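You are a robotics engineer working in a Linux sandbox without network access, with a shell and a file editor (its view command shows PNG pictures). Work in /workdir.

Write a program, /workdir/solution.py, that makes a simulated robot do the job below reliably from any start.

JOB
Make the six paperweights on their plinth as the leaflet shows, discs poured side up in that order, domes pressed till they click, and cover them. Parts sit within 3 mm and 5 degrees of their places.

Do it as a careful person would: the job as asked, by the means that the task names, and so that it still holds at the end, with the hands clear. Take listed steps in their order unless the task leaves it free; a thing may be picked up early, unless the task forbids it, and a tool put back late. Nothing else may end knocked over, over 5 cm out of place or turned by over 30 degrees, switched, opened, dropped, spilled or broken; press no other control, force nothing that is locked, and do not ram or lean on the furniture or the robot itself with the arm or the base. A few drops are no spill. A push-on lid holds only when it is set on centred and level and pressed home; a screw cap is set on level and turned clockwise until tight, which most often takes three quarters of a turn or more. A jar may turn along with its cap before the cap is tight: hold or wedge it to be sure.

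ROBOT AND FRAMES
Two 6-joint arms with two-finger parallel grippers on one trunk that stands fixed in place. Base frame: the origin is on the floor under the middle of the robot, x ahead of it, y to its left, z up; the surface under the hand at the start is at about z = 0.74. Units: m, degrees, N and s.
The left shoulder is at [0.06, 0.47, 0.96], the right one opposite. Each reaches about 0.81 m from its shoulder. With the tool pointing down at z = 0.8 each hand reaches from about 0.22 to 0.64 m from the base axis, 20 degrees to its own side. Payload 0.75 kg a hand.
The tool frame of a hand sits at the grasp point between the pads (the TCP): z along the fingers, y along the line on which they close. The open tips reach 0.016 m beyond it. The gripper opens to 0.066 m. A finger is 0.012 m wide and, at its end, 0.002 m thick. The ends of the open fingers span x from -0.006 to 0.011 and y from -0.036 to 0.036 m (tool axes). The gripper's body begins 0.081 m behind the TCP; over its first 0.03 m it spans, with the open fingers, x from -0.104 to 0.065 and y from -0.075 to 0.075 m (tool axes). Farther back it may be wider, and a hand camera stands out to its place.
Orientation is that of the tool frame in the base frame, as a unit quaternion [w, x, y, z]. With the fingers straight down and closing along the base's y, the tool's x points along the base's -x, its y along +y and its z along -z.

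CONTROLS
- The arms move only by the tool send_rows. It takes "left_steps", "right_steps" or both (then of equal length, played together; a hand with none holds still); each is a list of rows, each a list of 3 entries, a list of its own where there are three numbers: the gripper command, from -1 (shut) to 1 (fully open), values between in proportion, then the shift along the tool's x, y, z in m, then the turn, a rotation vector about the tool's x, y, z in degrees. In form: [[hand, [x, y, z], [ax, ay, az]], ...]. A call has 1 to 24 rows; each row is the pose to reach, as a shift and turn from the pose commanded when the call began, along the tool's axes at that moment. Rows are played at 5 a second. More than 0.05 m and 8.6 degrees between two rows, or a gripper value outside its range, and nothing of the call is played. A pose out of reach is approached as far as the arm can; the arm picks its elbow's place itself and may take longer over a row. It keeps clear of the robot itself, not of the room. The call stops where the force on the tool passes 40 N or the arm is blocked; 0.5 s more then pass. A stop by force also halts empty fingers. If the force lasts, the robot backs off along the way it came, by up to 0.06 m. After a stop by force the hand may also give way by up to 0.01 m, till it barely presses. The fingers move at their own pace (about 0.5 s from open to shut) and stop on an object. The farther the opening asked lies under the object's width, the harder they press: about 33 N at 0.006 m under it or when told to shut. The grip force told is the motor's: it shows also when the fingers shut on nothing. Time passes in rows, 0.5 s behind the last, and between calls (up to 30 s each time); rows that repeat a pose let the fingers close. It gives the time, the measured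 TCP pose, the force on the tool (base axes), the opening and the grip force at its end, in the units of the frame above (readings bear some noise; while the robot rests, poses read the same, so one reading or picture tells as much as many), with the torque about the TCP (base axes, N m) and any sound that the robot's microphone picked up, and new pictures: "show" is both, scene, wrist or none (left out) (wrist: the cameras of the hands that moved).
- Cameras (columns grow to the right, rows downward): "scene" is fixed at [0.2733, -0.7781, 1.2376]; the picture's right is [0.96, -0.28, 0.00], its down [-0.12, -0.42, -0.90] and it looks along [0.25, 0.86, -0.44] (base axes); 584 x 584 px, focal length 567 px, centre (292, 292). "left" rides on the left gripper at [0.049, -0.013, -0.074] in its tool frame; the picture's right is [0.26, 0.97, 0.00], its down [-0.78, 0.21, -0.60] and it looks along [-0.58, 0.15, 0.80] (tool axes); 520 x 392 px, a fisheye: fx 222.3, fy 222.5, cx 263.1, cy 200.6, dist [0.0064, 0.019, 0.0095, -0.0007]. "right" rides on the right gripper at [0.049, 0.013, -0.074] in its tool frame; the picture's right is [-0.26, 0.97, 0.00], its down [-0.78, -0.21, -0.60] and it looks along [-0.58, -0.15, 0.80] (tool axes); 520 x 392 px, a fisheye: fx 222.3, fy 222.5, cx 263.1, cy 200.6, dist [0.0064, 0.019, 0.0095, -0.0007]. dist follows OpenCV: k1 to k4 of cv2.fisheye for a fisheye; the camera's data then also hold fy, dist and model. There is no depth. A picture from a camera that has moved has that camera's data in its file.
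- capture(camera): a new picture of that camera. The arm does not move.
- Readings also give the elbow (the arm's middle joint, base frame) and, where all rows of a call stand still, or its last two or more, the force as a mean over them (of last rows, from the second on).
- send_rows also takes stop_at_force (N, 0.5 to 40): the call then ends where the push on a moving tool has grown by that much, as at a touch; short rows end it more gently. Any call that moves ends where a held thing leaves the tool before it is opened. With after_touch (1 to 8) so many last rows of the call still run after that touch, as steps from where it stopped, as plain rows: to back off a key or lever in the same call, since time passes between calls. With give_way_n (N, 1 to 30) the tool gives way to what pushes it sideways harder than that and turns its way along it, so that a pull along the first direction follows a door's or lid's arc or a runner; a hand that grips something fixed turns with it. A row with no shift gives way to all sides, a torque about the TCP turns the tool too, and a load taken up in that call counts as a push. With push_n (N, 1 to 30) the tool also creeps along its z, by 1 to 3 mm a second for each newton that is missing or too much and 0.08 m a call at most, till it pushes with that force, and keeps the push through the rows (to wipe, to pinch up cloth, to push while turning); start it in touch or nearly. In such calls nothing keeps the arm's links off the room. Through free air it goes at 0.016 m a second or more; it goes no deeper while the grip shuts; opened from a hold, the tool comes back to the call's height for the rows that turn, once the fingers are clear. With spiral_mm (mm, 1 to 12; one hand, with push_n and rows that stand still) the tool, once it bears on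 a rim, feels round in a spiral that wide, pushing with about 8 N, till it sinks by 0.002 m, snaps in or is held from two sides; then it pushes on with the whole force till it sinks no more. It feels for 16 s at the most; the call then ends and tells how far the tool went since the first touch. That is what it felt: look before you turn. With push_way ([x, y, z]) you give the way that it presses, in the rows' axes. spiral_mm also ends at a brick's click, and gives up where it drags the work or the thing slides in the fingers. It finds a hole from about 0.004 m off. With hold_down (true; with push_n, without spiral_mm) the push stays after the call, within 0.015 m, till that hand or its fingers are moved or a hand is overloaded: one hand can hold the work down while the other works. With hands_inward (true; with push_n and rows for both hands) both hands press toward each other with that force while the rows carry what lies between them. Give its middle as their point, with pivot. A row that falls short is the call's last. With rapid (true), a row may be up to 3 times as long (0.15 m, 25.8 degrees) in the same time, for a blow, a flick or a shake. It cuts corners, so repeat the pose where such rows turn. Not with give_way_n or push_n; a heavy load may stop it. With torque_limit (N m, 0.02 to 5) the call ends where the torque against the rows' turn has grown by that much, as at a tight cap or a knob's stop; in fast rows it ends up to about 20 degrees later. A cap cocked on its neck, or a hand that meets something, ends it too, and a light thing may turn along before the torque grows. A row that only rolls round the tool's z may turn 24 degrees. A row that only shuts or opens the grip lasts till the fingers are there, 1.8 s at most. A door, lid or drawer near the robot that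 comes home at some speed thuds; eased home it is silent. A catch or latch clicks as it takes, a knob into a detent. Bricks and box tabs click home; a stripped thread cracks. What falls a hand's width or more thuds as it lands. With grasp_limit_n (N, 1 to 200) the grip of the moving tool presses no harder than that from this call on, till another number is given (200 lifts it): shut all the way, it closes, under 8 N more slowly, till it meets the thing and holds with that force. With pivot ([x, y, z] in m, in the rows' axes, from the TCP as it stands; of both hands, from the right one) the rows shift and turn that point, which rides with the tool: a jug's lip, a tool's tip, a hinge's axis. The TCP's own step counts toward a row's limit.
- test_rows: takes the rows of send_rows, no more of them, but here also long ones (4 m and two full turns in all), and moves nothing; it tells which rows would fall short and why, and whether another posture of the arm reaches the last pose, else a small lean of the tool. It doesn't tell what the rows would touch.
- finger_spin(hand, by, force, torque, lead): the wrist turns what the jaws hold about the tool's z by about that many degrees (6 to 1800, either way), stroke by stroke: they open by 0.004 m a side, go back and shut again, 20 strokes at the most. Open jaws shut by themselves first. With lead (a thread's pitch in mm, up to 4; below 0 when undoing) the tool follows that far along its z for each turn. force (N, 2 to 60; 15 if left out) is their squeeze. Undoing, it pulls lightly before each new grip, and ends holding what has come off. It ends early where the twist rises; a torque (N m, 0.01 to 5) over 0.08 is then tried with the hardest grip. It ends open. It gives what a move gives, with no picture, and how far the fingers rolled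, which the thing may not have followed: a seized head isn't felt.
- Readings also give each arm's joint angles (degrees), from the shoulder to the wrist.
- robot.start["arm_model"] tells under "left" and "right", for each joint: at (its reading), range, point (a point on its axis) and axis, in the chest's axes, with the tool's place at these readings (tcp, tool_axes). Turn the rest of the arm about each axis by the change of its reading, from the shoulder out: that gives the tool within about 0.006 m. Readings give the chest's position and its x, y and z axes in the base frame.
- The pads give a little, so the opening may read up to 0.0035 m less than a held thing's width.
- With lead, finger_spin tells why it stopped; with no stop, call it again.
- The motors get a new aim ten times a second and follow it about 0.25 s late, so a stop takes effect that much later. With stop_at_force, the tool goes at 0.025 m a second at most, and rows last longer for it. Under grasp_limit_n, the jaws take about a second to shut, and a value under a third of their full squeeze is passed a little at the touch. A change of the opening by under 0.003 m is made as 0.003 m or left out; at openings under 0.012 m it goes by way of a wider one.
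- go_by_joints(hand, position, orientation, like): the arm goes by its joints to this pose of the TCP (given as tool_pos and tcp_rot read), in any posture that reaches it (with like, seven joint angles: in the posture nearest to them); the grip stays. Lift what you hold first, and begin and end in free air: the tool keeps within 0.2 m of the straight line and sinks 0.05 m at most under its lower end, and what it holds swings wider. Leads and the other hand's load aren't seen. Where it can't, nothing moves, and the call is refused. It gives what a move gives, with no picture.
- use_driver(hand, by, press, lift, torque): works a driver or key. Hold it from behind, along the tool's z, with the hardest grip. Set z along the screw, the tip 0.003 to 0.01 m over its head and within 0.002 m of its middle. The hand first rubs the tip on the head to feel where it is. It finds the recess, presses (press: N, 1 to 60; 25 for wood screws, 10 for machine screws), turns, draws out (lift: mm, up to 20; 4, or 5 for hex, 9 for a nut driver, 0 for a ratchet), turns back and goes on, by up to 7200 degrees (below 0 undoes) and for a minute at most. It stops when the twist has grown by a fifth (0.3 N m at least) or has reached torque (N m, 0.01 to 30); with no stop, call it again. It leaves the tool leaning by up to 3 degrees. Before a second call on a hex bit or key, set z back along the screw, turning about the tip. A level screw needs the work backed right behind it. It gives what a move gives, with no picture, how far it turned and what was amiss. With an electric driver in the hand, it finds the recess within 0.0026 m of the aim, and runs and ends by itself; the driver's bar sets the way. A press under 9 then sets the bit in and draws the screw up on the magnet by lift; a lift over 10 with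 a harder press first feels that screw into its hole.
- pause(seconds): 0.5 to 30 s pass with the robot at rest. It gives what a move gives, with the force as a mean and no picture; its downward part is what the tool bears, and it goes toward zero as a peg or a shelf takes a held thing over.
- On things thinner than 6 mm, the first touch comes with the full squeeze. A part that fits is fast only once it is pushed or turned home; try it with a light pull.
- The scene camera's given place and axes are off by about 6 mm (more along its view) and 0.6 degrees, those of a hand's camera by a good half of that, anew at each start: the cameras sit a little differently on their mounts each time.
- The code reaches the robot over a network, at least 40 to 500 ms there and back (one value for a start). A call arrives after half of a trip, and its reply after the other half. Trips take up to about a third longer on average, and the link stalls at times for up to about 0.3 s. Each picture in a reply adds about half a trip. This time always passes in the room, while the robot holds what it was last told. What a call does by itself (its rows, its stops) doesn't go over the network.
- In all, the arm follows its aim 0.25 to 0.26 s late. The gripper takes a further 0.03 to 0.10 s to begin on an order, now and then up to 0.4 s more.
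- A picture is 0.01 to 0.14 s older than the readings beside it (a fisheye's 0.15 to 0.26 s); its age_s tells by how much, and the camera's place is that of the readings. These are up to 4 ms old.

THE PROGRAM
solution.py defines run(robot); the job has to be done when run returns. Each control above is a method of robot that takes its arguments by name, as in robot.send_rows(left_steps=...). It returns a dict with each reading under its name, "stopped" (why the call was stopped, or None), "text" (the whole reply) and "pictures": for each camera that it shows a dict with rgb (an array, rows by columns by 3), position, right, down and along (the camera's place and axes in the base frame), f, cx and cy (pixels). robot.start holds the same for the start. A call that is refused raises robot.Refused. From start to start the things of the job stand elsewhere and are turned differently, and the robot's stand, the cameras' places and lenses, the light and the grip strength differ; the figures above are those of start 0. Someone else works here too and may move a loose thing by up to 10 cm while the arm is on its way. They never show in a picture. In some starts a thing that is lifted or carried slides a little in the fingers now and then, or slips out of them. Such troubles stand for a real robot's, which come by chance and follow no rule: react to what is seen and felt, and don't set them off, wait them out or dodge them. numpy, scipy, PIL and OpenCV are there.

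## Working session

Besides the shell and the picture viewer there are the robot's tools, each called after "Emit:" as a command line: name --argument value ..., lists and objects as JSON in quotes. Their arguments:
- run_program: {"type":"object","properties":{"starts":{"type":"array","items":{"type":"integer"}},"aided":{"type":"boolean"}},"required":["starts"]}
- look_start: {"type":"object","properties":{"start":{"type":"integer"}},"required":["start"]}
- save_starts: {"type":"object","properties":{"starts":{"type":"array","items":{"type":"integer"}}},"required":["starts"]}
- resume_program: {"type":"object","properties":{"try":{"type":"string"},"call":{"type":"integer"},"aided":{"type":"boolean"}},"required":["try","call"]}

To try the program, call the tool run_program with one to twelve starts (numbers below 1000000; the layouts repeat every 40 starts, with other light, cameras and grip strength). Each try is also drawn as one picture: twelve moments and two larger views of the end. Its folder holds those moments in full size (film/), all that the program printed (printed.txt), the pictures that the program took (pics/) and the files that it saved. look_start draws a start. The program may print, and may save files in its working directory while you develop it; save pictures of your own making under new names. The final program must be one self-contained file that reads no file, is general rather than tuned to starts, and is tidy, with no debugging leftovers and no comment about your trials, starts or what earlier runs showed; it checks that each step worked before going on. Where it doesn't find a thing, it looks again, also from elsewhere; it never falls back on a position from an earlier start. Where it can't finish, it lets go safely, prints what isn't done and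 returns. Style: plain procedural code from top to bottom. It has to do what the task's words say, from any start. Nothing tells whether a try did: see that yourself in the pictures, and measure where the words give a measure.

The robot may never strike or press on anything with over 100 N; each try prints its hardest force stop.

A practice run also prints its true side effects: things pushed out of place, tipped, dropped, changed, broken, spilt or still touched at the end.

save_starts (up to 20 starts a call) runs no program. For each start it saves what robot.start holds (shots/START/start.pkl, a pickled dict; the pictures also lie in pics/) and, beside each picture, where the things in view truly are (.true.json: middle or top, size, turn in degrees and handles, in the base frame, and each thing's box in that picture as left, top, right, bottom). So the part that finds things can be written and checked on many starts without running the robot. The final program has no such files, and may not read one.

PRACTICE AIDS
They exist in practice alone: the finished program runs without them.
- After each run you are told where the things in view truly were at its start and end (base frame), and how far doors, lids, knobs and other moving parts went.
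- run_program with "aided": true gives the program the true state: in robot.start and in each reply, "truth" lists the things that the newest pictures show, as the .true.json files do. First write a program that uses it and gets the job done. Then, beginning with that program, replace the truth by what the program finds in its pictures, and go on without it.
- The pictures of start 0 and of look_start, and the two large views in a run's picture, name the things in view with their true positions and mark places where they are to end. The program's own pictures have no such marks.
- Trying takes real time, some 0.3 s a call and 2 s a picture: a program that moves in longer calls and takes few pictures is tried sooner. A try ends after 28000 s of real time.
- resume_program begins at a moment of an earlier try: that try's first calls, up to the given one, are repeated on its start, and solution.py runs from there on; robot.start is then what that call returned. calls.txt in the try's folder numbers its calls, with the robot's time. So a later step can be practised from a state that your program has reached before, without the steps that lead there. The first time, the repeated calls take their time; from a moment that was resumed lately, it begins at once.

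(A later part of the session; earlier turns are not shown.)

```bash
cd /workdir; cat src/h_parts_steps.py
```

```text
# ---------------------------------------------------------------- steps 2 to 4: taking a part

def find_part(robot, arm, job, kind, name):
    """Look for a loose part, first where it was last seen. Gives it, and the places of the things around it."""
    side, lost = np.sign(arm['base'][1]), job.pop('last seen', None)
    spots = [(x, side * y) for x, y in SEARCH_SPOTS[kind] + [(0.4, 0.3), (0.42, 0.1), (0.6, 0.08), (0.3, 0.1), (0.3, 0.35)]]
    placed = [part['pos'] for part in parts_on(*arm['plinth'], job['made']) if part['kind'] == kind]
    for spot in [lost] * (lost is not None) + spots:
        view = look_at(robot, arm, at_height(spot, BOARD_Z), 0.26, lean=8.0, ahead=0.0)
        parts, around = find_parts(view, spot, kind, arm['plinth'])
        note('survey', name, [(p['name'], p['pos'] / MM, p['quality']) for p in parts])  #DBG
        for part in parts:
            part['misses'] = sum(flat_distance(part['pos'], pos) < 0.015 for pos in 2 * placed + job['mistaken'])
            nearness = 0 if kind == 'disc' else flat_distance(part['pos'], lost if spot is lost else arm['base'])
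            part['cost'] = 3 * nearness - part['quality']
        parts = [part for part in parts if part['name'] == name and part['misses'] < 2]
        if parts:
            part = min(parts, key=lambda part: (part['misses'], part['cost']))
            return dict(part, rot=np.eye(3)), [pos for pos in around if flat_distance(pos, part['pos']) > 0.025]
    raise Failed(f'no loose {name} {"disc " * (kind == "disc")}was found')


def choose_grasp(arm, part, around, wanted_lean):
    """The tool's pose for taking a part: square to its sides, clear of its neighbours and near a wanted lean."""
    tilt, options = levelling(part['rot'][:, 2]).T, []
    for roll in range(-90, 91, 15):
        for lean in range(-20, 47, 2):
            rot = tilt @ gripping(arm, part['pos'], roll, lean)
            height = TIP_HEIGHT[part['kind']] + (3.5 * np.cos(np.radians(lean)) + 4.5 * abs(np.sin(np.radians(lean)))) * MM
            pos = part['pos'] + tilt[:, 2] * height - rot @ [PAD_X, 0, TIP - 3.5 * MM]
            tips = [pos + rot @ [PAD_X, side * (WIDTH[part['kind']] / 2 + 10 * MM), TIP] for side in (-1, 1)]
            if can_reach(arm, pos + MM * outward(arm, pos), rot, 18.0):
                crowding = sum(max(0, 0.033 - flat_distance(tip, other)) for tip in tips for other in around) / MM
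                banking = abs(tips[0][2] - tips[1][2]) / MM
                options.append((abs(lean - wanted_lean) + 0.06 * abs(roll) + 3 * crowding + 1.5 * banking, pos, rot))
    if not options:
        raise Failed(f'a {part["kind"]} is out of reach')
    return min(options, key=lambda option: option[0])[1:]


def take(robot, arm, job, part, around, wanted_lean):
    """Measure a part from close by, grip it by its sides and lift it."""
    kind, name = part['kind'], part['name']
    for _ in range(4):
        job['last seen'] = part['pos']
        pos, rot = choose_grasp(arm, part, around, wanted_lean)
        above = within_reach(arm, pos + 0.03 * part['rot'][:, 2], rot)
        view = view_of(robot, arm, travel(robot, arm, above, rot, 1.0, look=True))
        fit = measure_part(view, kind, part['pos'], part['rot'], part['doubt'], tries=12000)
        note('hover', fit['name'], fit['quality'], fit['count'], (fit['pos'] - part['pos']) / MM, fit['pos'] / MM, 'tilt', tilt_of(fit['rot']), attitude(arm, pos, rot))  #DBG
        keep('hover', fit=fit)  #DBG
        if not is_clear(fit) or fit['name'] != name:
            job['mistaken'].append(part['pos'])
            raise Setback(f'the {kind} is not where it was seen')
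        fit['rot'] = fit['rot'] if tilt_of(fit['rot']) > 5 else np.eye(3)
        shift = fit['pos'] - part['pos']
        settled = flat_distance(shift, UP) < 6 * MM and abs(shift[2]) < 12 * MM and tilt_of(part['rot'].T @ fit['rot']) < 5
        pos, part = pos + shift, dict(fit, doubt=fit['doubt'] / 2)
        if settled:
            break
    move(robot, arm, [(pos + 9 * MM * part['rot'][:, 2], rot)], grip_for(WIDTH[kind] + 14 * MM), stride=0.012)
    settle(robot, arm, np.zeros(3), pos, (2.0, 2.5, 1.0 if kind == 'disc' else 1.5))
    set_opening(robot, arm, 0.0)
    now, axes = tool_pose(arm)
    note('shut', axes.T @ (now - pos) / MM, arm['opening'] / MM, 'plan', axes.T @ (part['pos'] - now) / MM)  #DBG
    if not -4.5 * MM < arm['opening'] - WIDTH[kind] < 2 * MM:
        raise Setback(f'the {kind} was not gripped')
    arm['held'] = dict(kind=kind, pos=axes.T @ (part['pos'] - now) * [1, 0, 1], rot=axes.T @ part['rot'], width=arm['opening'])
    arm['clicked'] = False


def held_pose(arm):
    pos, rot = tool_pose(arm)
    return pos + rot @ arm['held']['pos'], rot @ arm['held']['rot']


def let_go(robot, arm):
    """Open the fingers, no farther than needed, and draw them clear."""
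    opening, arm['held'] = min(arm['opening'] + 10 * MM, FULL_OPENING), None
    set_opening(robot, arm, opening)
    pos, rot = tool_pose(arm)
    move(robot, arm, [(within_reach(arm, pos + 0.02 * UP, rot), rot)], stride=0.01)


def put_aside(robot, arm, job):
    """Set the held part down on the bare table near the arm, from where it can be taken with a better grip."""
    held, spot = arm['held'], np.array([0.335, np.sign(arm['base'][1]) * 0.215, TABLE_Z])
    lean = min((lean for lean in range(-10, 30) if can_reach(arm, spot + 0.02 * UP, gripping(arm, spot, 0, lean), 17.0)),
               key=lambda lean: tilt_of(gripping(arm, spot, 0, lean) @ held['rot']))
    rot = gripping(arm, spot, 0, lean)
    rim = WIDTH[held['kind']] / 2 * np.sin(np.radians(tilt_of(rot @ held['rot'])))
    pos = spot + rim * UP - rot @ held['pos']
    travel(robot, arm, pos + 0.012 * UP, rot)
    ease(robot, arm, np.zeros(3), pos - MM * UP, push=0 * UP)
    job['last seen'] = spot
    let_go(robot, arm)


# ---------------------------------------------------------------- steps 2 to 4: placing it

def seat_of(arm, job, kind, colour):
    """Where the middle of a part's underside belongs."""
    pos, rot = arm['plinth']
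    return pos + rot @ job['feet'].get(colour, slot_centre(colour)) + (SEAT_HEIGHT[kind] - RECESS_DEPTH) * UP


def refit_plinth(view, arm, made):
    """Correct the plinth's pose, as this arm knows it, by a picture from close by."""
    fit = fit_plinth(view, *arm['plinth'], spread_of([0.5, 0.5, 0.8], [2.5, 2.5, 1.5]), made)
    note('   plinth', fit['quality'], fit['count'], (fit['pos'] - arm['plinth'][0]) / MM, 'tilt', tilt_of(fit['rot']))  #DBG
    DBG['plinth'] = fit  #DBG
    if fit['quality'] < 0.42 or fit['count'] < 30:
        raise PlinthMoved('the plinth is not where it was seen')
    arm['plinth'] = (fit['pos'], fit['rot'])


def sight_seat(robot, arm, job, colour, reply):
    """Measure in one picture how the part sits in the fingers and where the plinth is. Gives the part's seat."""
    view, kind = view_of(robot, arm, reply), arm['held']['kind']
    pos, rot = view['tool_pos'], view['tool_rot']
    fit = fit_part(view, kind, *held_pose(arm), spread_of([1, 5, 0], [2, 0.7, 2], rot), masked=False)
    if fit['quality'] < CLEAR[kind] + 0.05:
        fit = fit_part(view, kind, *held_pose(arm), spread_of([2, 15, 0], [4, 1, 4], rot), tries=24000, masked=False)
    note('   held', fit['quality'], fit['count'], rot.T @ (fit['pos'] - pos) / MM, 'tilt', np.degrees(turn_of(levelling(fit['rot'][:, 2]))) @ rot)  #DBG
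    arm['held'].update(pos=rot.T @ (fit['pos'] - pos), rot=rot.T @ fit['rot'])
    refit_plinth(view, arm, job['made'])
    note('gap', kind, colour, (fit['pos'] - seat_of(arm, job, kind, colour)) @ yawed(bearing(arm, fit['pos'])) / MM)  #DBG
    keep('gap', fits=[fit, DBG['plinth']])  #DBG
    return seat_of(arm, job, kind, colour)


def carrying_pose(arm, point, tipping):
    """The tool's pose that holds the middle of the part's underside at a point, its near edge tipped down."""
    rot = gripping(arm, point)
    rot = turn(np.radians(tipping) * np.cross(outward(arm, point), UP)) @ levelling(rot @ arm['held']['rot'][:, 2]) @ rot
    return point - rot @ arm['held']['pos'], rot


def choose_tipping(arm, seat):
    """Whether the held part's near or far edge goes first: the one that leaves the hand leaning just a little."""
    options = []
    for tipping in (TIPPING, -TIPPING):
        pos, rot = carrying_pose(arm, seat + 0.02 * UP, tipping)
        if can_reach(arm, pos, rot, 17.0) and can_reach(arm, pos - 0.02 * UP, rot, 17.0) and tilt_of(-rot) < 23:
            options.append((abs(attitude(arm, pos, rot)[1] - 7), tipping))
    if not options:
        raise BadGrip(f'the {arm["held"]["kind"]} needs another grip')
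    return min(options)[1]


def insert(robot, arm, job, colour):
    """Land the tipped part a little off its seat, and slide it till its low edge meets the seat's wall."""
    kind = arm['held']['kind']
    mouth = MOUTH_HEIGHT[kind] - SEAT_HEIGHT[kind]
    seat = seat_of(arm, job, kind, colour)
    for _ in range(3):
        tipping = choose_tipping(arm, seat)
        way = outward(arm, seat) * np.sign(tipping) * (1 if kind == 'dome' else -1)
        reply = travel(robot, arm, *carrying_pose(arm, seat - 3 * MM * way + (mouth + 22 * MM) * UP, tipping), look=True)
        seat = sight_seat(robot, arm, job, colour, reply)
        if choose_tipping(arm, seat) != tipping:
            continue
        start = seat - 3 * MM * way + (mouth + 8 * MM) * UP
        move(robot, arm, [carrying_pose(arm, start, tipping)], stride=0.006)
        settle(robot, arm, arm['held']['pos'], start, (2.0, 1.2, 3.0))
        note('start', tipping, attitude(arm, *tool_pose(arm)), (held_pose(arm)[0] - seat) @ yawed(bearing(arm, seat)) / MM)  #DBG
        ease(robot, arm, arm['held']['pos'], at_height(start, seat[2] + mouth - 3 * MM), push=0 * UP)
        for stroke in (3, 5.5, 8):
            to = seat + stroke * MM * way + (mouth - (3 + stroke / 3 + (kind == 'dome')) * MM) * UP
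            seat = sight_seat(robot, arm, job, colour, ease(robot, arm, arm['held']['pos'], to, look=True, push=0 * UP))
            pos, rot = held_pose(arm)
            depth = seat[2] + mouth - pos[2] + (kind != 'dome') * WIDTH[kind] / 2 * np.sin(np.radians(tilt_of(rot)))
            note('stroke', stroke, 'along', (pos - seat) @ way / MM, 'off', flat_distance(pos, seat) / MM, 'depth', depth / MM, 'tilt', tilt_of(rot))  #DBG
            if depth > 2.3 * MM and flat_distance(pos, seat) < 3.3 * MM and (pos - seat) @ way > 0:
                return
            if (pos - seat) @ way > 2.5 * MM:
                break
    raise BadGrip(f'the {kind} does not go in')


def look_at_seat(robot, arm, job, kind, colour):
    """Fit the part at a seat from a little aside. Gives the fit, and whether it sits level and at its depth."""
    seat = seat_of(arm, job, kind, colour)
    pos = seat + 0.062 * UP + 0.012 * outward(arm, seat)
    view = view_of(robot, arm, travel(robot, arm, pos, pointing_down(arm, seat, 0, max(14, least_lean(arm, pos))), 1.0, look=True))
    made = dict(job['made'], **{colour: job['made'].get(colour, []) + [kind]})
    refit_plinth(view, arm, made)
    seat, rot = seat_of(arm, job, kind, colour), arm['plinth'][1]
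    others = [part for part in parts_on(*arm['plinth'], made) if part['colour'] != colour]
    above = {'setting': RECESS_DEPTH, 'disc': 6.5 * MM, 'dome': -MM}[kind]
    level = fit_part(view, kind, seat, rot, spread_of([0, 0, 0], [1.2, 1.2, 0.5]), others, above)
    free = fit_part(view, kind, seat + 3 * MM * UP, rot, spread_of([7, 7, 0], [3, 3, 3]), others, above, tries=24000)
    fit = free if free['quality'] > level['quality'] + 0.04 else level
    fit.update(name=name_part(view, fit), doubt=2 * MM * unit(seat - view['pos']))
    seated = (is_clear(fit) and flat_distance(fit['pos'], seat) < 3.3 * MM and fit['pos'][2] - seat[2] < SEATED[kind] * MM
              and tilt_of(rot.T @ fit['rot']) < (8 if kind == 'disc' else 4.5))
    note('placed', seated, kind, colour, fit['name'], *[(f['quality'], f['count'], rot.T @ (f['pos'] - seat) / MM, tilt_of(rot.T @ f['rot'])) for f in (level, free)])  #DBG
    keep('placed', fits=[fit, DBG['plinth']])  #DBG
    if seated and kind != 'dome':
        foot = arm['plinth'][0] + rot @ slot_centre(colour) - RECESS_DEPTH * UP
        setting = fit_part(view, 'filled' if kind == 'disc' else kind, foot, rot, spread_of([0, 0, 0], [1, 1, 0]), others, RECESS_DEPTH)
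        job['feet'][colour] = at_height(rot.T @ (setting['pos'] - arm['plinth'][0]), 0)
    return fit, seated


def press_dome(robot, arm, dome):
    """Press on a dome's top with the shut fingertips, harder by steps, till it clicks."""
    top = dome['pos'] + 23.5 * MM * dome['rot'][:, 2]
    tips, rot = np.array([3.8 * MM, 0, TIP]), pointing_down(arm, top, 0, least_lean(arm, top + TIP * UP) + 3)
    move(robot, arm, [(top + 10 * MM * UP - rot @ tips, rot)], -1.0, stride=0.008)
    settle(robot, arm, tips, top + 5 * MM * UP, (1.5, 1.5, 3.0))
    reply = ease(robot, arm, tips, top - 3 * MM * UP, push=0 * UP)
    for force in (6, 11, 16, 20, 24, 27):
        if arm['clicked'] or reply['stopped']:
            break
        reply = follow(robot, arm, [arm['joints']] * 4, push=-force * UP)
        note('press', force, (tool_pose(arm)[0] + tool_pose(arm)[1] @ tips - top) @ yawed(bearing(arm, top)) / MM, reply[arm['name'] + '_contact_force'])  #DBG
    follow(robot, arm, [arm['joints']] * 3, push=0 * UP)


def add_part(robot, arm, job, kind, colour):
    """Fetch a part and put it in its place; after a setback, go on from how things then stand."""
    name = colour if kind == 'disc' else kind
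    job['mistaken'], trouble, at_seat, stray = [], None, False, None
    for _ in range(10):
        note('=====', kind, colour)  #DBG
        keep('state', job=job, kind=kind, colour=colour, call=DBG['call'])  #DBG
        try:
            if isinstance(trouble, PlinthMoved):
                follow_plinth(robot, arm, job)
            if isinstance(trouble, BadGrip):
                put_aside(robot, arm, job)
            seat, trouble = seat_of(arm, job, kind, colour), None
            if not at_seat:
                if not arm['held']:
                    placed = [part['pos'] for part in parts_on(*arm['plinth'], job['made']) if part['colour'] != colour]
                    part, around = (stray, placed) if stray else find_part(robot, arm, job, kind, name)
                    stray = None
                    take(robot, arm, job, part, around, max(0, least_lean(arm, seat + 0.015 * UP) - 6))
                insert(robot, arm, job, colour)
                at_seat = True
                let_go(robot, arm)
            for _ in range(2):
                fit, seated = look_at_seat(robot, arm, job, kind, colour)
                if seated and kind == 'dome' and not arm['clicked']:
                    press_dome(robot, arm, fit)
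                if seated and fit['name'] == name and (kind != 'dome' or arm['clicked']):
                    job['made'].setdefault(colour, []).append(kind)
                    job.pop('last seen', None)
                    return
            job['last seen'], at_seat, stray = seat, False, fit if is_clear(fit) and fit['name'] == name else None
        except Slipped as slip:
            note('SLIP', tool_pose(arm)[0] / MM)  #DBG
            trouble, job['last seen'] = slip, tool_pose(arm)[0]
            at_seat = flat_distance(job['last seen'], seat_of(arm, job, kind, colour)) < 0.02
        except Setback as setback:
            note('SETBACK', setback)  #DBG
            trouble = setback
    raise Failed(f'the {kind} of the {colour} paperweight could not be placed')


def follow_plinth(robot, arm, job):
    """Find the plinth anew, and draw it back if it has left the place that both hands reach."""
    find_plinth(robot, arm, job)
    arm['plinth'] = job['plinth']
    if flat_distance(job['plinth'][0], plinth_goal(*job['plinth'])) > 0.04:
        if arm['held']:
            put_aside(robot, arm, job)
        bring_plinth(robot, job)
```

```bash
cd /workdir; cat src/c_vision.py src/d_plinth.py src/e_parts.py
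```

```text
# ---------------------------------------------------------------- pictures

def make_view(arm, picture):
    """A picture with the best known place of its camera."""
    pos, rot = tool_pose(arm)
    view = dict(image=cv2.GaussianBlur(picture['rgb'].astype(np.float32), (0, 0), 0.6),
                focal=np.array([picture['f'], picture['fy']]), centre=np.array([picture['cx'], picture['cy']]),
                lens=np.r_[picture['dist'][::-1], 1.0], joints=arm['joints'].copy(), opening=arm['opening'],
                tool_pos=pos, tool_rot=rot, pos=pos + rot @ arm['eye'], rot=rot @ arm['eye_axes'])
    view['free'] = free_pixels(view, arm['held'])
    view['glare'] = cv2.erode((view['image'].min(2) > 238).astype(np.uint8), np.ones((3, 3), np.uint8))
    return view


def project(view, points):
    local = (points - view['pos']) @ view['rot']
    off_axis = np.hypot(local[..., 0], local[..., 1]) + 1e-9
    angle = np.minimum(np.arctan2(off_axis, local[..., 2]), 1.5)
    scale = angle * np.polyval(view['lens'], angle ** 2) / off_axis
    return local[..., :2] * scale[..., None] * view['focal'] + view['centre']


def sample(image, pixels, mode=cv2.INTER_LINEAR):
    grid = pixels.astype(np.float32)
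    return cv2.remap(image, grid if grid.ndim == 3 else grid[None], None, mode)


def is_free(view, points):
    return sample(view['free'], project(view, points), cv2.INTER_NEAREST).reshape(points.shape[:-1]) > 0


def free_pixels(view, held):
    """The mask of the pixels that show the room: within the lens's circle, past the fingers and what they hold."""
    free = np.zeros(view['image'].shape[:2], np.uint8)
    cv2.circle(free, tuple(int(c) for c in view['centre']), 240, 1, -1)
    free[:4] = free[-4:] = 0
    for side in (-1, 1):
        corners = (FINGER_OUTLINE * MM + [0, view['opening'] / 2, 0]) * [1, side, 1]
        outline = np.concatenate([np.linspace(a, b, 8) for a, b in zip(corners, np.roll(corners, -1, 0))])
        pixels = project(view, outline @ view['tool_rot'].T + view['tool_pos']).round().astype(np.int32)
        cv2.fillPoly(free, [pixels], 0)
        cv2.polylines(free, [pixels], True, 0, 7)
    if held:
        rings = [circle_edges((r + 2) * MM, z * MM, 24)[:, :3] for r, *heights in SHAPES[held['kind']]['hull'] for z in heights]
        pixels = project(view, (np.vstack(rings) @ held['rot'].T + held['pos']) @ view['tool_rot'].T + view['tool_pos'])
        cv2.fillConvexPoly(free, cv2.convexHull(pixels.round().astype(np.int32)), 0)
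    return free


def top_view(view, centre, half, z, step=MM):
    """The picture laid onto the level z: colours, what is seen of it, and each cell's place."""
    x, y = np.meshgrid(*[c + np.arange(-h, h, step) for c, h in zip(centre, half)], indexing='ij')
    cells = np.stack([x, y, np.full_like(x, z)], -1)
    return sample(view['image'], project(view, cells)), is_free(view, cells), cells


# An edge model has a row for each point: its place, the edge's direction, and 1 if the picture is
# brighter to the left of that direction as seen from above, -1 if darker, 0 if it may be either.

def line_edges(a, b, count, sign=0):
    a, b = np.asarray(a, float), np.asarray(b, float)
    points = a + (np.arange(count)[:, None] + 0.5) / count * (b - a)
    return np.c_[points, np.tile(unit(b - a), (count, 1)), np.full(count, sign)]


def circle_edges(radius, z, count, sign=0, centre=(0.0, 0.0)):
    angle = (np.arange(count) + 0.5) * 2 * np.pi / count
    c, s, none = np.cos(angle), np.sin(angle), np.zeros(count)
    return np.stack([centre[0] + radius * c, centre[1] + radius * s, none + z, -s, c, none, none + sign], 1)


def box_edges(half, z, counts, sign=0):
    corners = [np.r_[half * way, z] for way in ((-1, -1), (1, -1), (1, 1), (-1, 1))]
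    return np.vstack([line_edges(corners[i], corners[(i + 1) % 4], counts[i % 2], sign) for i in range(4)])


def edge_evidence(view, image, points, tangents, signs, reach, faint):
    """For each point, how much the picture looks like its edge at each quarter pixel across it."""
    pixels = project(view, points)
    along = unit(project(view, points + tangents * 0.1 * MM) - pixels)
    across = np.stack([along[:, 1], -along[:, 0]], 1)
    steps = np.arange(-4 * reach - 3, 4 * reach + 4) / 4
    grid = pixels[:, None] + steps[:, None] * across[:, None]
    strip = sum(sample(image, grid + k * along[:, None], cv2.INTER_CUBIC) for k in (-1, 0, 1)) / 3
    slope = (strip[:, 6:] - strip[:, :-6]).reshape(len(points), len(steps) - 6, -1) / 1.5
    slope = np.where(signs[:, None] == 0, np.sqrt((slope ** 2).mean(2)), np.maximum(0, slope.mean(2) * signs[:, None]))
    crest = ndimage.maximum_filter1d(slope, 13, axis=1) + 1e-6
    evidence = slope / (slope + faint) * (slope / crest) ** 3
    evidence[:, [0, -1]] = 0
    return pixels, across, evidence


def best_shift(evidence, gain, start, tries):
    """The change of the parameters, in standard deviations, that lays the most points on edges."""
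    random = np.random.default_rng(0)
    weights, axes = np.linalg.eigh(gain.T @ gain / len(gain))
    rows = np.arange(len(gain)) * evidence.shape[1]
    middle, last = evidence.shape[1] // 2, evidence.shape[1] - 1
    best = np.zeros((1, gain.shape[1]))
    for stride, blur in ((middle / 10, 1.0), (1.5, 0.7), (0.8, 0.4), (0.4, 0.25), (0.2, 0.25), (0.07, 0.25)):
        table = ndimage.gaussian_filter1d(evidence, 4 * blur, axis=1).ravel()
        width = 1 / np.sqrt(np.maximum(weights, 0) / stride ** 2 + 1 / min(1.2, stride) ** 2)
        count = tries if len(best) == 1 else tries // 4
        trial = best[np.arange(count) % len(best)] + random.standard_normal((count, len(width))) * width @ axes.T
        trial = np.vstack([best, trial])
        index = np.clip(trial @ (4 * gain.T) + (middle + 0.5), 0, last).astype(np.int32)
        score = 0.5 * table[index + rows].sum(1) - 0.5 * ((trial + start) ** 2).sum(1)
        best = trial[np.argsort(-score)[:30]]
    return best[0]


def fit_edges(view, model, pos, rot, spread, image=None, faint=4.0, tries=4000, masked=True):
    """Move an edge model till it lies on the picture's edges.

    model(pos, rot) gives the edges that can be seen at that pose. The rows of spread are the ways in
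    which the pose may be off (turn and shift, base axes), each by one standard deviation.
    Gives the pose, how well its edges show (0 to 1), and how many of its points were in view.
    """
    image = view['image'] if image is None else image
    state = np.zeros(len(spread))
    found = dict(pos=pos, rot=rot, quality=0.0, count=0)
    for most in (40, 6, 3):
        edges = model(found['pos'], found['rot'])
        arms, tangents = edges[:, :3] @ found['rot'].T, edges[:, 3:6] @ found['rot'].T
        keep = is_free(view, arms + found['pos']) if masked and len(edges) else np.ones(len(edges), bool)
        if keep.sum() < 12:
            return dict(found, quality=0.0, count=0)
        points, arms = arms[keep] + found['pos'], arms[keep]
        moves = np.cross(spread[:, None, :3], arms) + spread[:, None, 3:]
        slides = (project(view, points + 0.01 * moves) - project(view, points)) * 100
        reach = int(np.clip(2.5 * np.sqrt((slides ** 2).sum((0, 2)).mean()) + 2, 3, most))
        pixels, across, evidence = edge_evidence(view, image, points, tangents[keep], edges[keep, 6], reach, faint)
        gain = (slides * across).sum(2).T
        shift = best_shift(evidence, gain, state, tries if most > 6 else min(tries, 2400))
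        state = state + shift
        index = np.clip(4 * (gain @ shift + reach) + 0.5, 0, 8 * reach).astype(int)
        change = state @ spread
        telling = sample(view['glare'], pixels + across * (gain @ shift)[:, None], cv2.INTER_NEAREST)[0] == 0
        found = dict(pos=pos + change[3:], rot=turn(change[:3]) @ rot, count=int(telling.sum()),
                     quality=float(evidence[np.arange(len(points)), index] @ telling / max(telling.sum(), 1)))
    found['edges'] = edges[keep]  #DBG
    return found


def spread_of(turns, shifts, axes=np.eye(3)):
    """The spread of a pose from its errors about (degrees) and along (mm) the given axes."""
    rows = [np.r_[np.radians(t) * axis, 0, 0, 0] for t, axis in zip(turns, axes.T) if t]
    return np.array(rows + [np.r_[0, 0, 0, s * MM * axis] for s, axis in zip(shifts, axes.T) if s])


# ---------------------------------------------------------------- edge models

def crosses_cylinder(points, eye, radius, low, high):
    """Whether the lines from the points to the eye pass through an upright cylinder about the origin."""
    way = eye - points
    rise = np.maximum(way[:, 2], 1e-6)
    first, last = np.maximum((low - points[:, 2]) / rise, 0), np.minimum((high - points[:, 2]) / rise, 1)
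    nearest = -(points[:, :2] * way[:, :2]).sum(1) / ((way[:, :2] ** 2).sum(1) + 1e-12)
    closest = points[:, :2] + np.clip(nearest, first, last)[:, None] * way[:, :2]
    return (last > first) & (np.linalg.norm(closest, axis=1) < radius)


def in_sight(view, points, others):
    """Which points are not hidden by the given parts."""
    clear = np.ones(len(points), bool)
    for other in others:
        for radius, low, high in np.array(SHAPES[other['kind']]['hull']) * MM:
            clear &= ~crosses_cylinder((points - other['pos']) @ other['rot'], (view['pos'] - other['pos']) @ other['rot'],
                                       radius + 0.3 * MM, low, high + 0.3 * MM)
    return clear


def part_edges(kind, eye, count=44):
    """The circles and flanks of a round part that face an eye, all from the middle of its underside."""
    shape = SHAPES[kind]
    edges = [circle_edges(r * MM, z * MM, count) for r, z in shape['circles']]
    for radius, low, high in np.array(shape['solids']) * MM:
        if np.hypot(*eye[:2]) > 1.5 * radius:
            for way in (-1, 1):
                angle = np.arctan2(eye[1], eye[0]) + way * np.arccos(radius / np.hypot(*eye[:2]))
                x, y = radius * np.cos(angle), radius * np.sin(angle)
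                edges.append(line_edges([x, y, low], [x, y, high], count // 14))
    edges = np.vstack(edges)
    points, hidden = edges[:, :3], np.zeros(len(edges), bool)
    for radius, low, high in np.array(shape['solids']) * MM:
        hidden |= crosses_cylinder(points, eye, radius - 0.03 * MM, low, high - 0.03 * MM)
    if 'bore' in shape:
        mouth = points + (eye - points) * ((high - points[:, 2]) / (eye[2] - points[:, 2]))[:, None]
        inside = np.hypot(*points[:, :2].T) < (shape['bore'] + 0.1) * MM
        hidden[inside] = np.hypot(*mouth[inside, :2].T) > (shape['bore'] + 0.01) * MM
    return edges[~hidden]


def fit_part(view, kind, pos, rot, spread, others=(), above=-1.0, tries=6000, masked=True):
    """Fit a round part, less what other parts hide and what lies under a height on it."""
    def model(place, axes):
        edges = part_edges(kind, (view['pos'] - place) @ axes)
        return edges[in_sight(view, edges[:, :3] @ axes.T + place, others) & (edges[:, 2] > above)]
    return dict(fit_edges(view, model, pos, rot, spread, faint=4.0, tries=tries, masked=masked), kind=kind)


def slot_centre(colour):
    return np.r_[PLACES[colour], 0] * MM


def parts_on(pos, rot, made):
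    """The parts that stand on the plinth; made lists, by colour, the kinds that are in place."""
    return [dict(kind=kind, colour=colour, pos=pos + rot @ (slot_centre(colour) + (SEAT_HEIGHT[kind] - RECESS_DEPTH) * UP), rot=rot)
            for colour, kinds in made.items() for kind in kinds if kind != 'disc']


def fit_plinth(view, pos, rot, spread, made):
    """Fit the plate's edge and the rims of the recesses, less what the parts hide."""
    edges = np.vstack([box_edges(PLATE_HALF, 0, (56, 38), 1)] + [circle_edges(RECESS_RADIUS, 0, 36, -1, slot_centre(c)) for c in PLACES])

    def model(place, axes):
        return edges[in_sight(view, edges[:, :3] @ axes.T + place, parts_on(place, axes, made))]
    return fit_edges(view, model, pos, rot, spread, view['image'].min(2), faint=5.0, tries=16000)


# ---------------------------------------------------------------- finding the plinth

def sight_axes(view, point):
    """Axes whose z runs from the camera to a point."""
    along = unit(point - view['pos'])
    across = unit(np.cross(view['rot'][:, 1], along))
    return np.stack([across, np.cross(along, across), along], 1)


def facing(rot, yaw):
    """Of the two turns in which the plinth looks the same, the one nearer to a yaw."""
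    return rot if abs(wrapped(yaw_of(rot) - yaw)) <= 90 else rot @ yawed(180)


def search_plinth(view, last_yaw, made):
    """Look all over the table's middle for a bright plate with a darker border; gives the best fit, or None."""
    step = 3 * MM
    colours, seen, cells = top_view(view, (0.46, 0.02), (0.32, 0.3), PLATE_Z, step)
    pale, seen = colours.min(2) * seen, seen.astype(np.float32)
    grid = np.stack(np.meshgrid(*[np.arange(-48, 49) * step] * 2, indexing='ij'), -1)
    guesses = []
    for yaw in range(0, 180, 5):
        beyond = (np.abs(grid @ yawed(yaw)[:2, :2]) - PLATE_HALF).max(2)
        means = []
        for zone in ((beyond < -4 * MM) & (beyond > -25 * MM), (beyond > 3 * MM) & (beyond < 14 * MM)):
            kernel = zone.astype(np.float32) / zone.sum()
            share = cv2.filter2D(seen, -1, kernel, borderType=cv2.BORDER_CONSTANT)
            means.append(cv2.filter2D(pale, -1, kernel, borderType=cv2.BORDER_CONSTANT) / (share + 1e-3))
        score = (means[0] - means[1]) * np.minimum(share, 0.7)
        spot = np.unravel_index(score.argmax(), score.shape)
        guesses.append((score[spot], yaw, cells[spot]))
    tried, fits = [], []
    for _, yaw, pos in sorted(guesses, key=lambda guess: -guess[0]):
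        if len(tried) < 4 and all(flat_distance(pos, p) > 0.02 or abs(wrapped(yaw - y, 180)) > 12 for p, y in tried):
            tried.append((pos, yaw))
            spread = np.vstack([spread_of([4, 4, 4], [0, 0, 0]), spread_of([0, 0, 0], [5, 5, 16], sight_axes(view, pos))])
            fits.append(fit_plinth(view, pos, facing(yawed(yaw), last_yaw), spread, made))
    best = max(fits, key=lambda fit: fit['quality'] * np.sqrt(fit['count']))
    note('search', [(f['quality'], f['count']) for f in fits])  #DBG
    return best if best['quality'] > 0.4 and best['count'] > 90 else None


# ---------------------------------------------------------------- calibration

def calibrate_eye(arm, views):
    """Find where the camera sits on the hand, from the outline of the open fingers."""
    corners = FINGER_OUTLINE[:4] * MM + [0, views[0]['opening'] / 2, 0]
    edges = np.vstack([line_edges(corners[i] * [1, side, 1], corners[i + 1] * [1, side, 1], count, side)
                       for side in (-1, 1) for i, count in enumerate((14, 8, 14))])
    view = views[0]
    fit = fit_edges(view, lambda pos, rot: edges, view['tool_pos'], view['tool_rot'],
                    spread_of([0.15, 0.15, 0.15], [3.5, 3.5, 3.5]), np.max([v['image'] for v in views], 0),
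                    faint=10.0, tries=30000, masked=False)
    note('eye', arm['name'], fit['quality'], view['tool_rot'].T @ (fit['pos'] - view['tool_pos']) / MM)  #DBG
    if fit['quality'] > 0.45:
        arm['eye'] = view['tool_rot'].T @ (view['pos'] - fit['pos'])
    return fit['quality'] > 0.45


def record_sighting(arm, view, fit, stand):
    """Keep where the plate's corners lay for the camera; stand tells apart the plinth's places."""
    corners = np.array([[x * PLATE_HALF[0], y * PLATE_HALF[1], 0] for x in (-1, 1) for y in (-1, 1)]) * 0.7
    arm['sightings'].append(dict(joints=view['joints'], stand=stand, corners=corners,
                                 seen=(corners @ fit['rot'].T + fit['pos'] - view['pos']) @ view['rot'],
                                 pose=np.r_[fit['pos'][:2] / MM, yaw_of(fit['rot'])]))


def calibrate_joints(arm):
    """Find the joints' errors that make all sightings agree on a level plate; gives its latest pose."""
    stands = {s['stand']: s['pose'] for s in arm['sightings']}

    def misses(x):
        poses = dict(zip(stands, x[5:].reshape(-1, 3)))
        out = [x[:5] / 3.0]
        for s in arm['sightings']:
            pos, rot, _ = chain(arm, s['joints'] + np.r_[0, x[:5]])
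            plate = s['corners'] @ yawed(poses[s['stand']][2]).T + np.r_[poses[s['stand']][:2] * MM, PLATE_Z]
            out.append(((s['seen'] @ arm['eye_axes'].T + arm['eye']) @ rot.T + pos - plate).ravel() / (2 * MM))
        return np.concatenate(out)
    answer = least_squares(misses, np.r_[arm['errors'][1:], np.ravel(list(stands.values()))], loss='soft_l1')
    x = answer.x
    note('joints', arm['name'], x[:5], x[-3:], 'rms', np.sqrt((answer.fun[5:].reshape(-1, 12) ** 2).mean(1)) * 2)  #DBG
    arm['errors'] = np.r_[0, x[:5]]
    return np.r_[x[-3:-1] * MM, PLATE_Z], yawed(x[-1])


# ---------------------------------------------------------------- finding the round parts

def colours_at(view, fit, radius, z, near_side=False):
    """The colours on a circle of a fitted part, as far as they are in view."""
    ring = circle_edges(radius * MM, z * MM, 36)[:, :3] @ fit['rot'].T
    keep = is_free(view, ring + fit['pos'])
    if near_side:
        keep &= unit(at_height(view['pos'] - fit['pos'], 0)) @ ring.T > 0.3 * radius * MM
    return sample(view['image'], project(view, ring + fit['pos']))[0][keep]


def warmth(colours):
    """About 0 for steel, 0.4 for wood and 1 for brass."""
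    return np.log((colours[..., 0] + 8) / (colours[..., 2] + 8))


def name_part(view, fit):
    """What a fitted round thing is, by its colours: a setting, a dome, a disc's colour, or None."""
    if fit['kind'] == 'disc':
        colours = np.vstack([colours_at(view, fit, r, 7) for r in (5, 9, 12.5)] + [colours_at(view, fit, 15, 4.5, True)])
        if len(colours) < 40:
            return None
        hue, saturation, _ = cv2.cvtColor(np.clip(colours[None], 0, 255) / 255, cv2.COLOR_RGB2HSV)[0].T
        vivid = saturation >= np.percentile(saturation, 70)
        mean = (saturation * np.exp(1j * np.radians(hue)))[vivid].mean()
        fit['tone'] = (np.degrees(np.angle(mean)) % 360, abs(mean))  #DBG
        return min(HUES, key=lambda c: abs(wrapped(np.degrees(np.angle(mean)) - HUES[c]))) if abs(mean) > 0.2 else None
    ring = np.vstack([colours_at(view, fit, 20, 11.5), colours_at(view, fit, 21.3, 8, True)])
    middle = np.vstack([colours_at(view, fit, r, 15) for r in (7, 13)])
    if min(len(ring), len(middle)) < 16:
        return None
    fit['tone'] = (np.percentile(warmth(ring), 70), np.median(warmth(middle)))  #DBG
    if np.percentile(warmth(ring), 70) > 0.68:
        return 'dome'
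    return 'setting' if np.median(warmth(middle)) < 0.27 else None


def round_spots(view, centre, radii, z):
    """The places on a level about which edges run in circles between two radii (mm), the clearest first."""
    step = 1.25 * MM
    colours, seen, cells = top_view(view, centre, (0.2, 0.2), z, step)
    colours = cv2.GaussianBlur(colours, (0, 0), 0.8)
    slope = cv2.Sobel(colours, -1, 0, 1) / 8 + 1j * cv2.Sobel(colours, -1, 1, 0) / 8
    doubled = (slope ** 2).mean(2) / ((np.abs(slope) ** 2).mean(2) + 6) * seen
    grid = np.add.outer(np.arange(-20, 21), 1j * np.arange(-20, 21)) * step / MM
    ring = (np.abs(grid) >= radii[0]) & (np.abs(grid) <= radii[1])
    kernel = ring * np.exp(2j * np.angle(grid)) / ring.sum()
    score = sum(cv2.filter2D(np.float32(part(doubled)), -1, np.float32(part(kernel))) for part in (np.real, np.imag))
    peaks = (score == ndimage.maximum_filter(score, 25)) & (score > 0.22)
    return cells[peaks][np.argsort(-score[peaks])[:20]]


def measure_part(view, kind, pos, rot, doubt, tries=6000):
    """Fit and name a part, level if that explains the picture, or else tilted. Its place is least sure along doubt."""
    place = np.vstack([spread_of([0, 0, 0], [2.5, 2.5, 1.5]), np.r_[0, 0, 0, doubt]])
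    level, tilted = [fit_part(view, kind, pos, axes, np.vstack([spread_of([tilt, tilt, 0], [0, 0, 0]), place]), tries=count)
                     for axes, tilt, count in ((np.eye(3), 1, tries), (rot, 12, 2 * tries))]
    fit = tilted if tilted['quality'] > level['quality'] + 0.05 else level
    return dict(fit, name=name_part(view, fit), doubt=unit(fit['pos'] - view['pos']) * np.linalg.norm(doubt))


def is_clear(fit):
    """Whether a fit shows a part of its kind clearly enough to believe it."""
    named = fit['name'] in HUES if fit['kind'] == 'disc' else fit['name'] == fit['kind']
    return named and fit['count'] > 30 and fit['quality'] > CLEAR[fit['kind']]


def find_parts(view, centre, kind, plinth):
    """The parts of a kind that a picture shows about a place, and the places of all round things there."""
    radii, rim = ((13.5, 16.5), 6 * MM) if kind == 'disc' else ((15.5, 22), 12 * MM)
    fits = []
    for spot in round_spots(view, centre, radii, 0.759):
        sight = unit(spot - view['pos'])
        raised = spot + sight * (PLATE_Z + 0.003 + rim - spot[2]) / sight[2]
        on_plinth = (np.abs((raised - plinth[0]) @ plinth[1])[:2] < PLINTH_HALF).all()
        fits.append(measure_part(view, kind, (raised if on_plinth else spot) - rim * UP, np.eye(3), 7 * MM * sight, tries=3000))
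    DBG['cands'] = fits  #DBG
    return [fit for fit in fits if is_clear(fit)], [fit['pos'] for fit in fits if fit['name'] and fit['quality'] > 0.3]
```

```bash
cd /workdir; cat dev/lg.sh dev/sh.py dev/lib.py dev/dbg.py dev/res.py dev/exp14.py dev/build.py; dev/lg.sh 017_start2 | tail -40
```

```text
#!/bin/bash
# lg.sh run [from-pattern] : short log
f=$(ls -d /workdir/runs/$1*|head -1)/log.txt
grep -v "miss\|  held\|  plinth\|survey\|  foot\|gap \|grasp\|shut\|REPLY None (stops so far" $f | sed 's/(the readings are.*pose//; s/-\?[0-9.]*e-1[0-9]/0/' | cut -c1-${W:-150} | sed -n "/${2:-.}/,\$p"
# sh.py run half nc n1 n2 ... : sheet of views with their fits
exec(open('/workdir/dev/lib.py').read())
V,K=load_run(sys.argv[1]); half=int(sys.argv[2]); ims=[]
for n in map(int,sys.argv[4:]):
    fits=[]
    for k in K:
        if k['n']==n and k['tag'] in('gap','placed','hover','fit'): fits=k.get('fits') or [k['fit']]
    ims.append(overlay(get_view(V[n]),fits,S=max(1,round(170/half)) if half else 1,box=half or None,text=n))
sheet(ims,int(sys.argv[3]))
# offline loader: the program's sources as one namespace, and helpers to look at fits
import glob,pickle,json,sys,os,time
for _f in sorted(glob.glob('/workdir/src/*.py')): exec(compile(open(_f).read(),_f,'exec'))
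np.set_printoptions(precision=2,suppress=True,linewidth=200)
def old_run(name):
    return pickle.load(open(f'/workdir/runs/{name}/log.pkl','rb'))
def overlay(view,fits,S=3,box=None,text='',size=None):
    im=np.clip(view['image'],0,255).astype(np.uint8)
    px=[project(view,f['edges'][:,:3]@f['rot'].T+f['pos']) for f in fits if f and 'edges' in f]
    if box is None: box=(0,0,520,392)
    elif np.isscalar(box):
        c=((px[0].max(0)+px[0].min(0))/2).astype(int) if px else (260,196)
        x0=int(np.clip(c[0]-box,0,520-2*box)); y0=int(np.clip(c[1]-box,0,392-2*box)); box=(x0,y0,x0+2*box,y0+2*box)
    x0,y0,x1,y1=box
    im=cv2.resize(im[y0:y1,x0:x1],None,fx=S,fy=S,interpolation=cv2.INTER_CUBIC)
    for p,col in zip(px,[(255,0,0),(0,200,0),(0,80,255),(255,0,255),(0,255,255),(255,255,0)]*5):
        for u in (p-[x0,y0]+0.5)*S: cv2.circle(im,(int(u[0]),int(u[1])),1,col,-1)
    im=im[::-1,::-1].copy(); cv2.putText(im,str(text),(3,14),0,0.5,(0,255,255),1); return im
def sheet(ims,nc,out='/workdir/v/a.png'):
    h=max(i.shape[0] for i in ims); w=max(i.shape[1] for i in ims)
    ims=[np.pad(i,((0,h-i.shape[0]),(0,w-i.shape[1]),(0,0))) for i in ims]
    while len(ims)%nc: ims.append(ims[0]*0)
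    cv2.imwrite(out,np.vstack([np.hstack(ims[i:i+nc]) for i in range(0,len(ims),nc)])[:,:,::-1])
def note(*a): print(*a)
def keep(*a,**k): pass
def load_run(name):
    d=glob.glob(f'/workdir/runs/{name}*')[0]; V={}; K=[]
    with open(d+'/views.pkl','rb') as f:
        while True:
            try: e=pickle.load(f)
            except Exception: break
            if 'tag' in e: K.append(e)
            else: V[e['n']]=e
    return V,K
def get_view(e):
    v=make_view(e['arm'],dict(e['picture'],rgb=cv2.imdecode(e['picture']['rgb'],1))); v['truth']=e['truth']; v['arm']=e['arm']; return v
DBG={}
def sub(f,a,b):
    f='/workdir/src/'+f if not f.startswith('/') else f
    f=glob.glob(f+'*')[0]; s=open(f).read(); assert a in s,(f,a); open(f,'w').write(s.replace(a,b))

import pickle, os, time
np.set_printoptions(precision=2, suppress=True, linewidth=220)
DBG = dict(log=open('log.txt', 'w'), views=open('views.pkl', 'wb'), n=0, call=0, truth=[], tag='')
def fmt(x):
    if isinstance(x, (float, np.floating)): return '%.3g' % x if abs(x) < 1 else '%.1f' % x
    if isinstance(x, (tuple, list)): return '(' + ' '.join(fmt(y) for y in x) + ')'
    if isinstance(x, np.ndarray) and x.ndim == 1: return '[' + ' '.join('%.2f' % y if abs(y) < 10 else '%.1f' % y for y in x) + ']'
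    return str(x)
def note(*a): print('c%d v%d' % (DBG['call'], DBG['n'] - 1), *[fmt(x) for x in a], file=DBG['log'], flush=True)
def trace(arm, reply):
    DBG['call'] += 1
    DBG['truth'] = reply.get('truth', DBG['truth'])
    extra = [l for l in reply['text'].split('\n') if not l.strip().startswith(('left', 'right', 'chest', 'clock', 'stops so far')) and l.strip() and 'picture' not in l and len(l) < 300]
    if reply['stopped'] or extra: note('REPLY', reply['stopped'], extra, reply[arm['name'] + '_contact_force'])
def keep_view(arm, view, picture, reply):
    if DBG.get('last') is picture: DBG['n'] -= 1
    DBG['last'] = picture
    light = {k: v for k, v in arm.items() if k not in ('first_view', 'sightings')}
    pic = dict(picture, rgb=cv2.imencode('.png', picture['rgb'])[1])
    pickle.dump(dict(n=DBG['n'], call=DBG['call'], arm=light, picture=pic, truth=reply.get('truth'), clock=reply.get('clock')), DBG['views']); DBG['views'].flush()
    DBG['n'] += 1
def keep(tag, **things):
    pickle.dump(dict(tag=tag, n=DBG['n'] - 1, **things), DBG['views']); DBG['views'].flush()
def resume(robot,name,call):
    with open('/workdir/runs/%s/views.pkl'%name,'rb') as f:
        while True:
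            e=pickle.load(f)
            if e.get('tag')=='state' and e['call']==call: break
    DBG['call']=call; job=e['job']
    if 'arms' not in job: job['arms']=e['arms']
    for a in job['arms'].values(): read_arm(a,robot.start); a.setdefault('clicked',False)
    if 'feet' not in job: job['feet']={c:at_height(m['setting'],0) for c,m in job['made'].items()}; job['made']={c:list(m) for c,m in job['made'].items()}
    return job
def run(robot):
    arms={n:make_arm(robot.start,n) for n in ('left','right')}
    for n,a in arms.items(): a['first_view']=make_view(a,robot.start['pictures'][n])
    job=dict(arms=arms,stand=0,made={},feet={})
    try:
        bring_plinth(robot,job)
        for kind,hand in (('setting','left'),('disc','right'),('dome','left')):
            for colour in PLACES:
                add_part(robot,arms[hand],job,kind,colour)
            park(robot,arms[hand])
    except (Failed,Setback) as e: print('FAILED',e)
    keep('state', job=job, kind='end', colour='', call=DBG['call'])
# build.py [final | extra files...]: src/*.py -> solution.py
import sys,glob,re
src=''.join(open(f).read() for f in sorted(glob.glob('/workdir/src/*.py')))
if sys.argv[1:]==['final']:
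    src=''.join(l for l in src.splitlines(True) if '#DBG' not in l)
else:
    src+=open('/workdir/dev/dbg.py').read()+''.join(open(f).read() for f in sys.argv[1:])
src=re.sub(r'\n{4,}','\n\n\n',src).rstrip()+'\n'
compile(src,'solution.py','exec'); open('/workdir/solution.py','w').write(src); print(src.count('\n'),'lines')
c2 v0 eye left 0.716 [2.86 1.52 0.55]
c2 v0 search ((0.637 164) (0.553 152) (0.362 231) (0.808 83))
c2 v0 joints left [-0.31 0.20 -3.55 0.96 -0.79] [536.4 38.1 -161.1] rms [0.19]
c3 v1 sight 0.677 260 [2.00 -1.98 -0.59]
c3 v1 joints left [-0.02 -0.14 -3.27 0.27 -1.12] [540.4 32.0 -161.5] rms [0.78 0.59]
c4 v2 sight 0.647 215 [-0.39 -1.23 -0.29]
c4 v2 joints left [-0.17 0.17 -2.85 -0.06 -2.50] [538.9 29.6 -162.9] rms [0.85 0.53 0.21]
c5 v3 pinch 0.664 204 [0.99 -3.04 -0.18] (-29.1 10.5)
c9 v3 drag [-23.0 4.23 0.13] 4.8 0.0221
c10 v3 drag [-49.0 2.97 0.26] 5.0 0.0221
c11 v3 drag [-75.0 1.40 0.27] 5.0 0.0221
c12 v3 drag [-100.2 1.40 0.20] 5.0 0.0221
c16 v4 search ((0.585 173) (0.485 153) (0.494 197) (0.339 214))
c16 v4 joints left [-0.64 1.12 -3.02 -0.61 -2.42] [442.0 26.0 -160.3] rms [0.74 0.74 0.35 1.07]
c17 v5 pinch 0.659 201 [1.54 -3.45 0.10] (-18.9 -0)
c21 v5 drag [-23.6 5.07 0.30] 5.4 0.0221
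c22 v5 drag [-56.1 3.59 0.40] 5.9 0.0221
c23 v5 drag [-87.5 -5.29 0.41] 6.1 0.0221
c24 v5 drag [-119.3 -14.6 0.64] 5.9 0.0223
c28 v6 search ((0.58 192) (0.587 192) (0.424 126) (0.577 265))
c28 v6 joints left [-2.60 4.11 -3.08 0.66 -1.43] [534.5 -168.6 -91.5] rms [3.27 1.91 1.49 1.25 3.83]
```

```bash
cd /workdir; python3 dev/sh.py 017_start2 0 3 0 1 3 4 5 6; dev/lg.sh 017_start7 | tail -40
```

```text
c22 v5 drag [-54.0 1.47 0.52] 4.9 0.0219
c23 v5 drag [-82.7 0.39 0.64] 4.7 0.0219
c24 v5 drag [-109.8 -0.11 0.37] 4.5 0.0219
c28 v6 search ((0.727 401) (0.721 401) (0.182 388) (0.513 309))
c28 v6 joints left [-0.17 0.27 -1.97 2.29 1.64] [317.7 9.08 15.0] rms [0.30 0.56 0.41 0.14 0.10]
c29 v7 sight 0.749 324 [0.07 0.98 -0.20]
c29 v7 joints left [-0.18 0.27 -1.96 2.32 1.63] [317.7 10.2 -165.0] rms [0.31 0.56 0.41 0.14 0.09 0.08]
c30 v8 sight 0.768 316 [0.37 -0.26 -0.32]
c30 v8 joints left [-0.21 0.30 -2.00 2.34 1.77] [317.9 10.3 -164.9] rms [0.29 0.54 0.43 0.15 0.09 0.15 0.19]
c31 v9 sight 0.747 370 [-1.00 -0.79 -0.01]
c31 v9 joints left [-0.23 0.35 -2.09 2.34 2.07] [317.9 10.4 -164.7] rms [0.24 0.50 0.47 0.15 0.10 0.30 0.27 0.51]
c34 v10 eye right 0.798 [0.95 0.91 1.05]
c34 v10 search ((0.699 372) (0.689 371) (0.681 370) (0.449 318))
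c34 v10 joints right [-0.05 -0.20 -0.16 -0.46 -0.04] [321.6 4.61 -162.8] rms [0.03]
c35 v11 sight 0.754 358 [0.77 -0.47 -0.49]
c35 v11 joints right [-0.24 0.10 -0.59 -0.60 0.51] [324.0 2.75 -163.2] rms [0.20 0.17]
c36 v12 sight 0.72 309 [0.54 0.00 -0.03]
c36 v12 joints right [-0.30 0.19 -0.69 -0.71 0.61] [324.8 2.63 -163.4] rms [0.26 0.13 0.17]
c37 v13 sight 0.752 322 [-0.47 -0.22 -0.06]
c37 v13 joints right [-0.22 0.04 -0.73 -0.56 1.07] [324.7 2.52 -163.8] rms [0.22 0.11 0.25 0.24]
c38 v13 ===== setting pink
c40 v15 hover None 0.0932 193 [1.44 -2.41 3.94] [521.4 279.3 754.8] tilt 0.223 (0 -0)
c40 v15 SETBACK the setting is not where it was seen
c40 v15 ===== setting pink
c42 v17 hover setting 0.557 194 [-0.03 0.98 -0.61] [591.1 282.2 748.4] tilt 1.4 (0 -0)
c49 v18 start 10.0 (-0.524 10.7) [2.36 0.14 10.9]
c51 v19 stroke 3 along -2.3 off 2.3 depth 3.6 tilt 10.8
c52 v20 stroke 5.5 along 0.885 off 0.885 depth 3.1 tilt 10.2
c55 v21 placed True setting pink setting (0.531 174 [0.29 -0.92 0.47] 8.54e-07) (0.585 173 [0.31 -2.02 1.47] 3.0)
c55 v21 ===== setting blue
c57 v23 hover setting 0.578 194 [-0.45 2.74 5.47] [491.5 202.5 748.5] tilt 1.4 (0 -0)
c64 v24 start 10.0 (-0.397 9.6) [4.21 -0.66 12.5]
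c66 v25 stroke 3 along 1.1 off 1.1 depth 3.3 tilt 7.5
c69 v26 placed True setting blue setting (0.56 174 [0.84 -0.96 0.17] 1.21e-06) (0.598 173 [1.27 -2.25 1.63] 3.0)
c69 v26 ===== setting yellow
c71 v28 hover setting 0.523 194 [-3.36 1.60 9.22] [544.4 202.6 749.4] tilt 0.708 (0 -0)
c80 v29 start 10.0 (-0.154 10.0) [2.42 0.80 10.8]
c82 v30 stroke 3 along 0.73 off 0.905 depth 3.7 tilt 7.2
c85 v31 placed True setting yellow setting (0.54 174 [-0.18 -1.28 0.18] 8.54e-07) (0.601 172 [-0.00 -2.01 0.94] 2.2)
c85 v31 ===== setting purple
```

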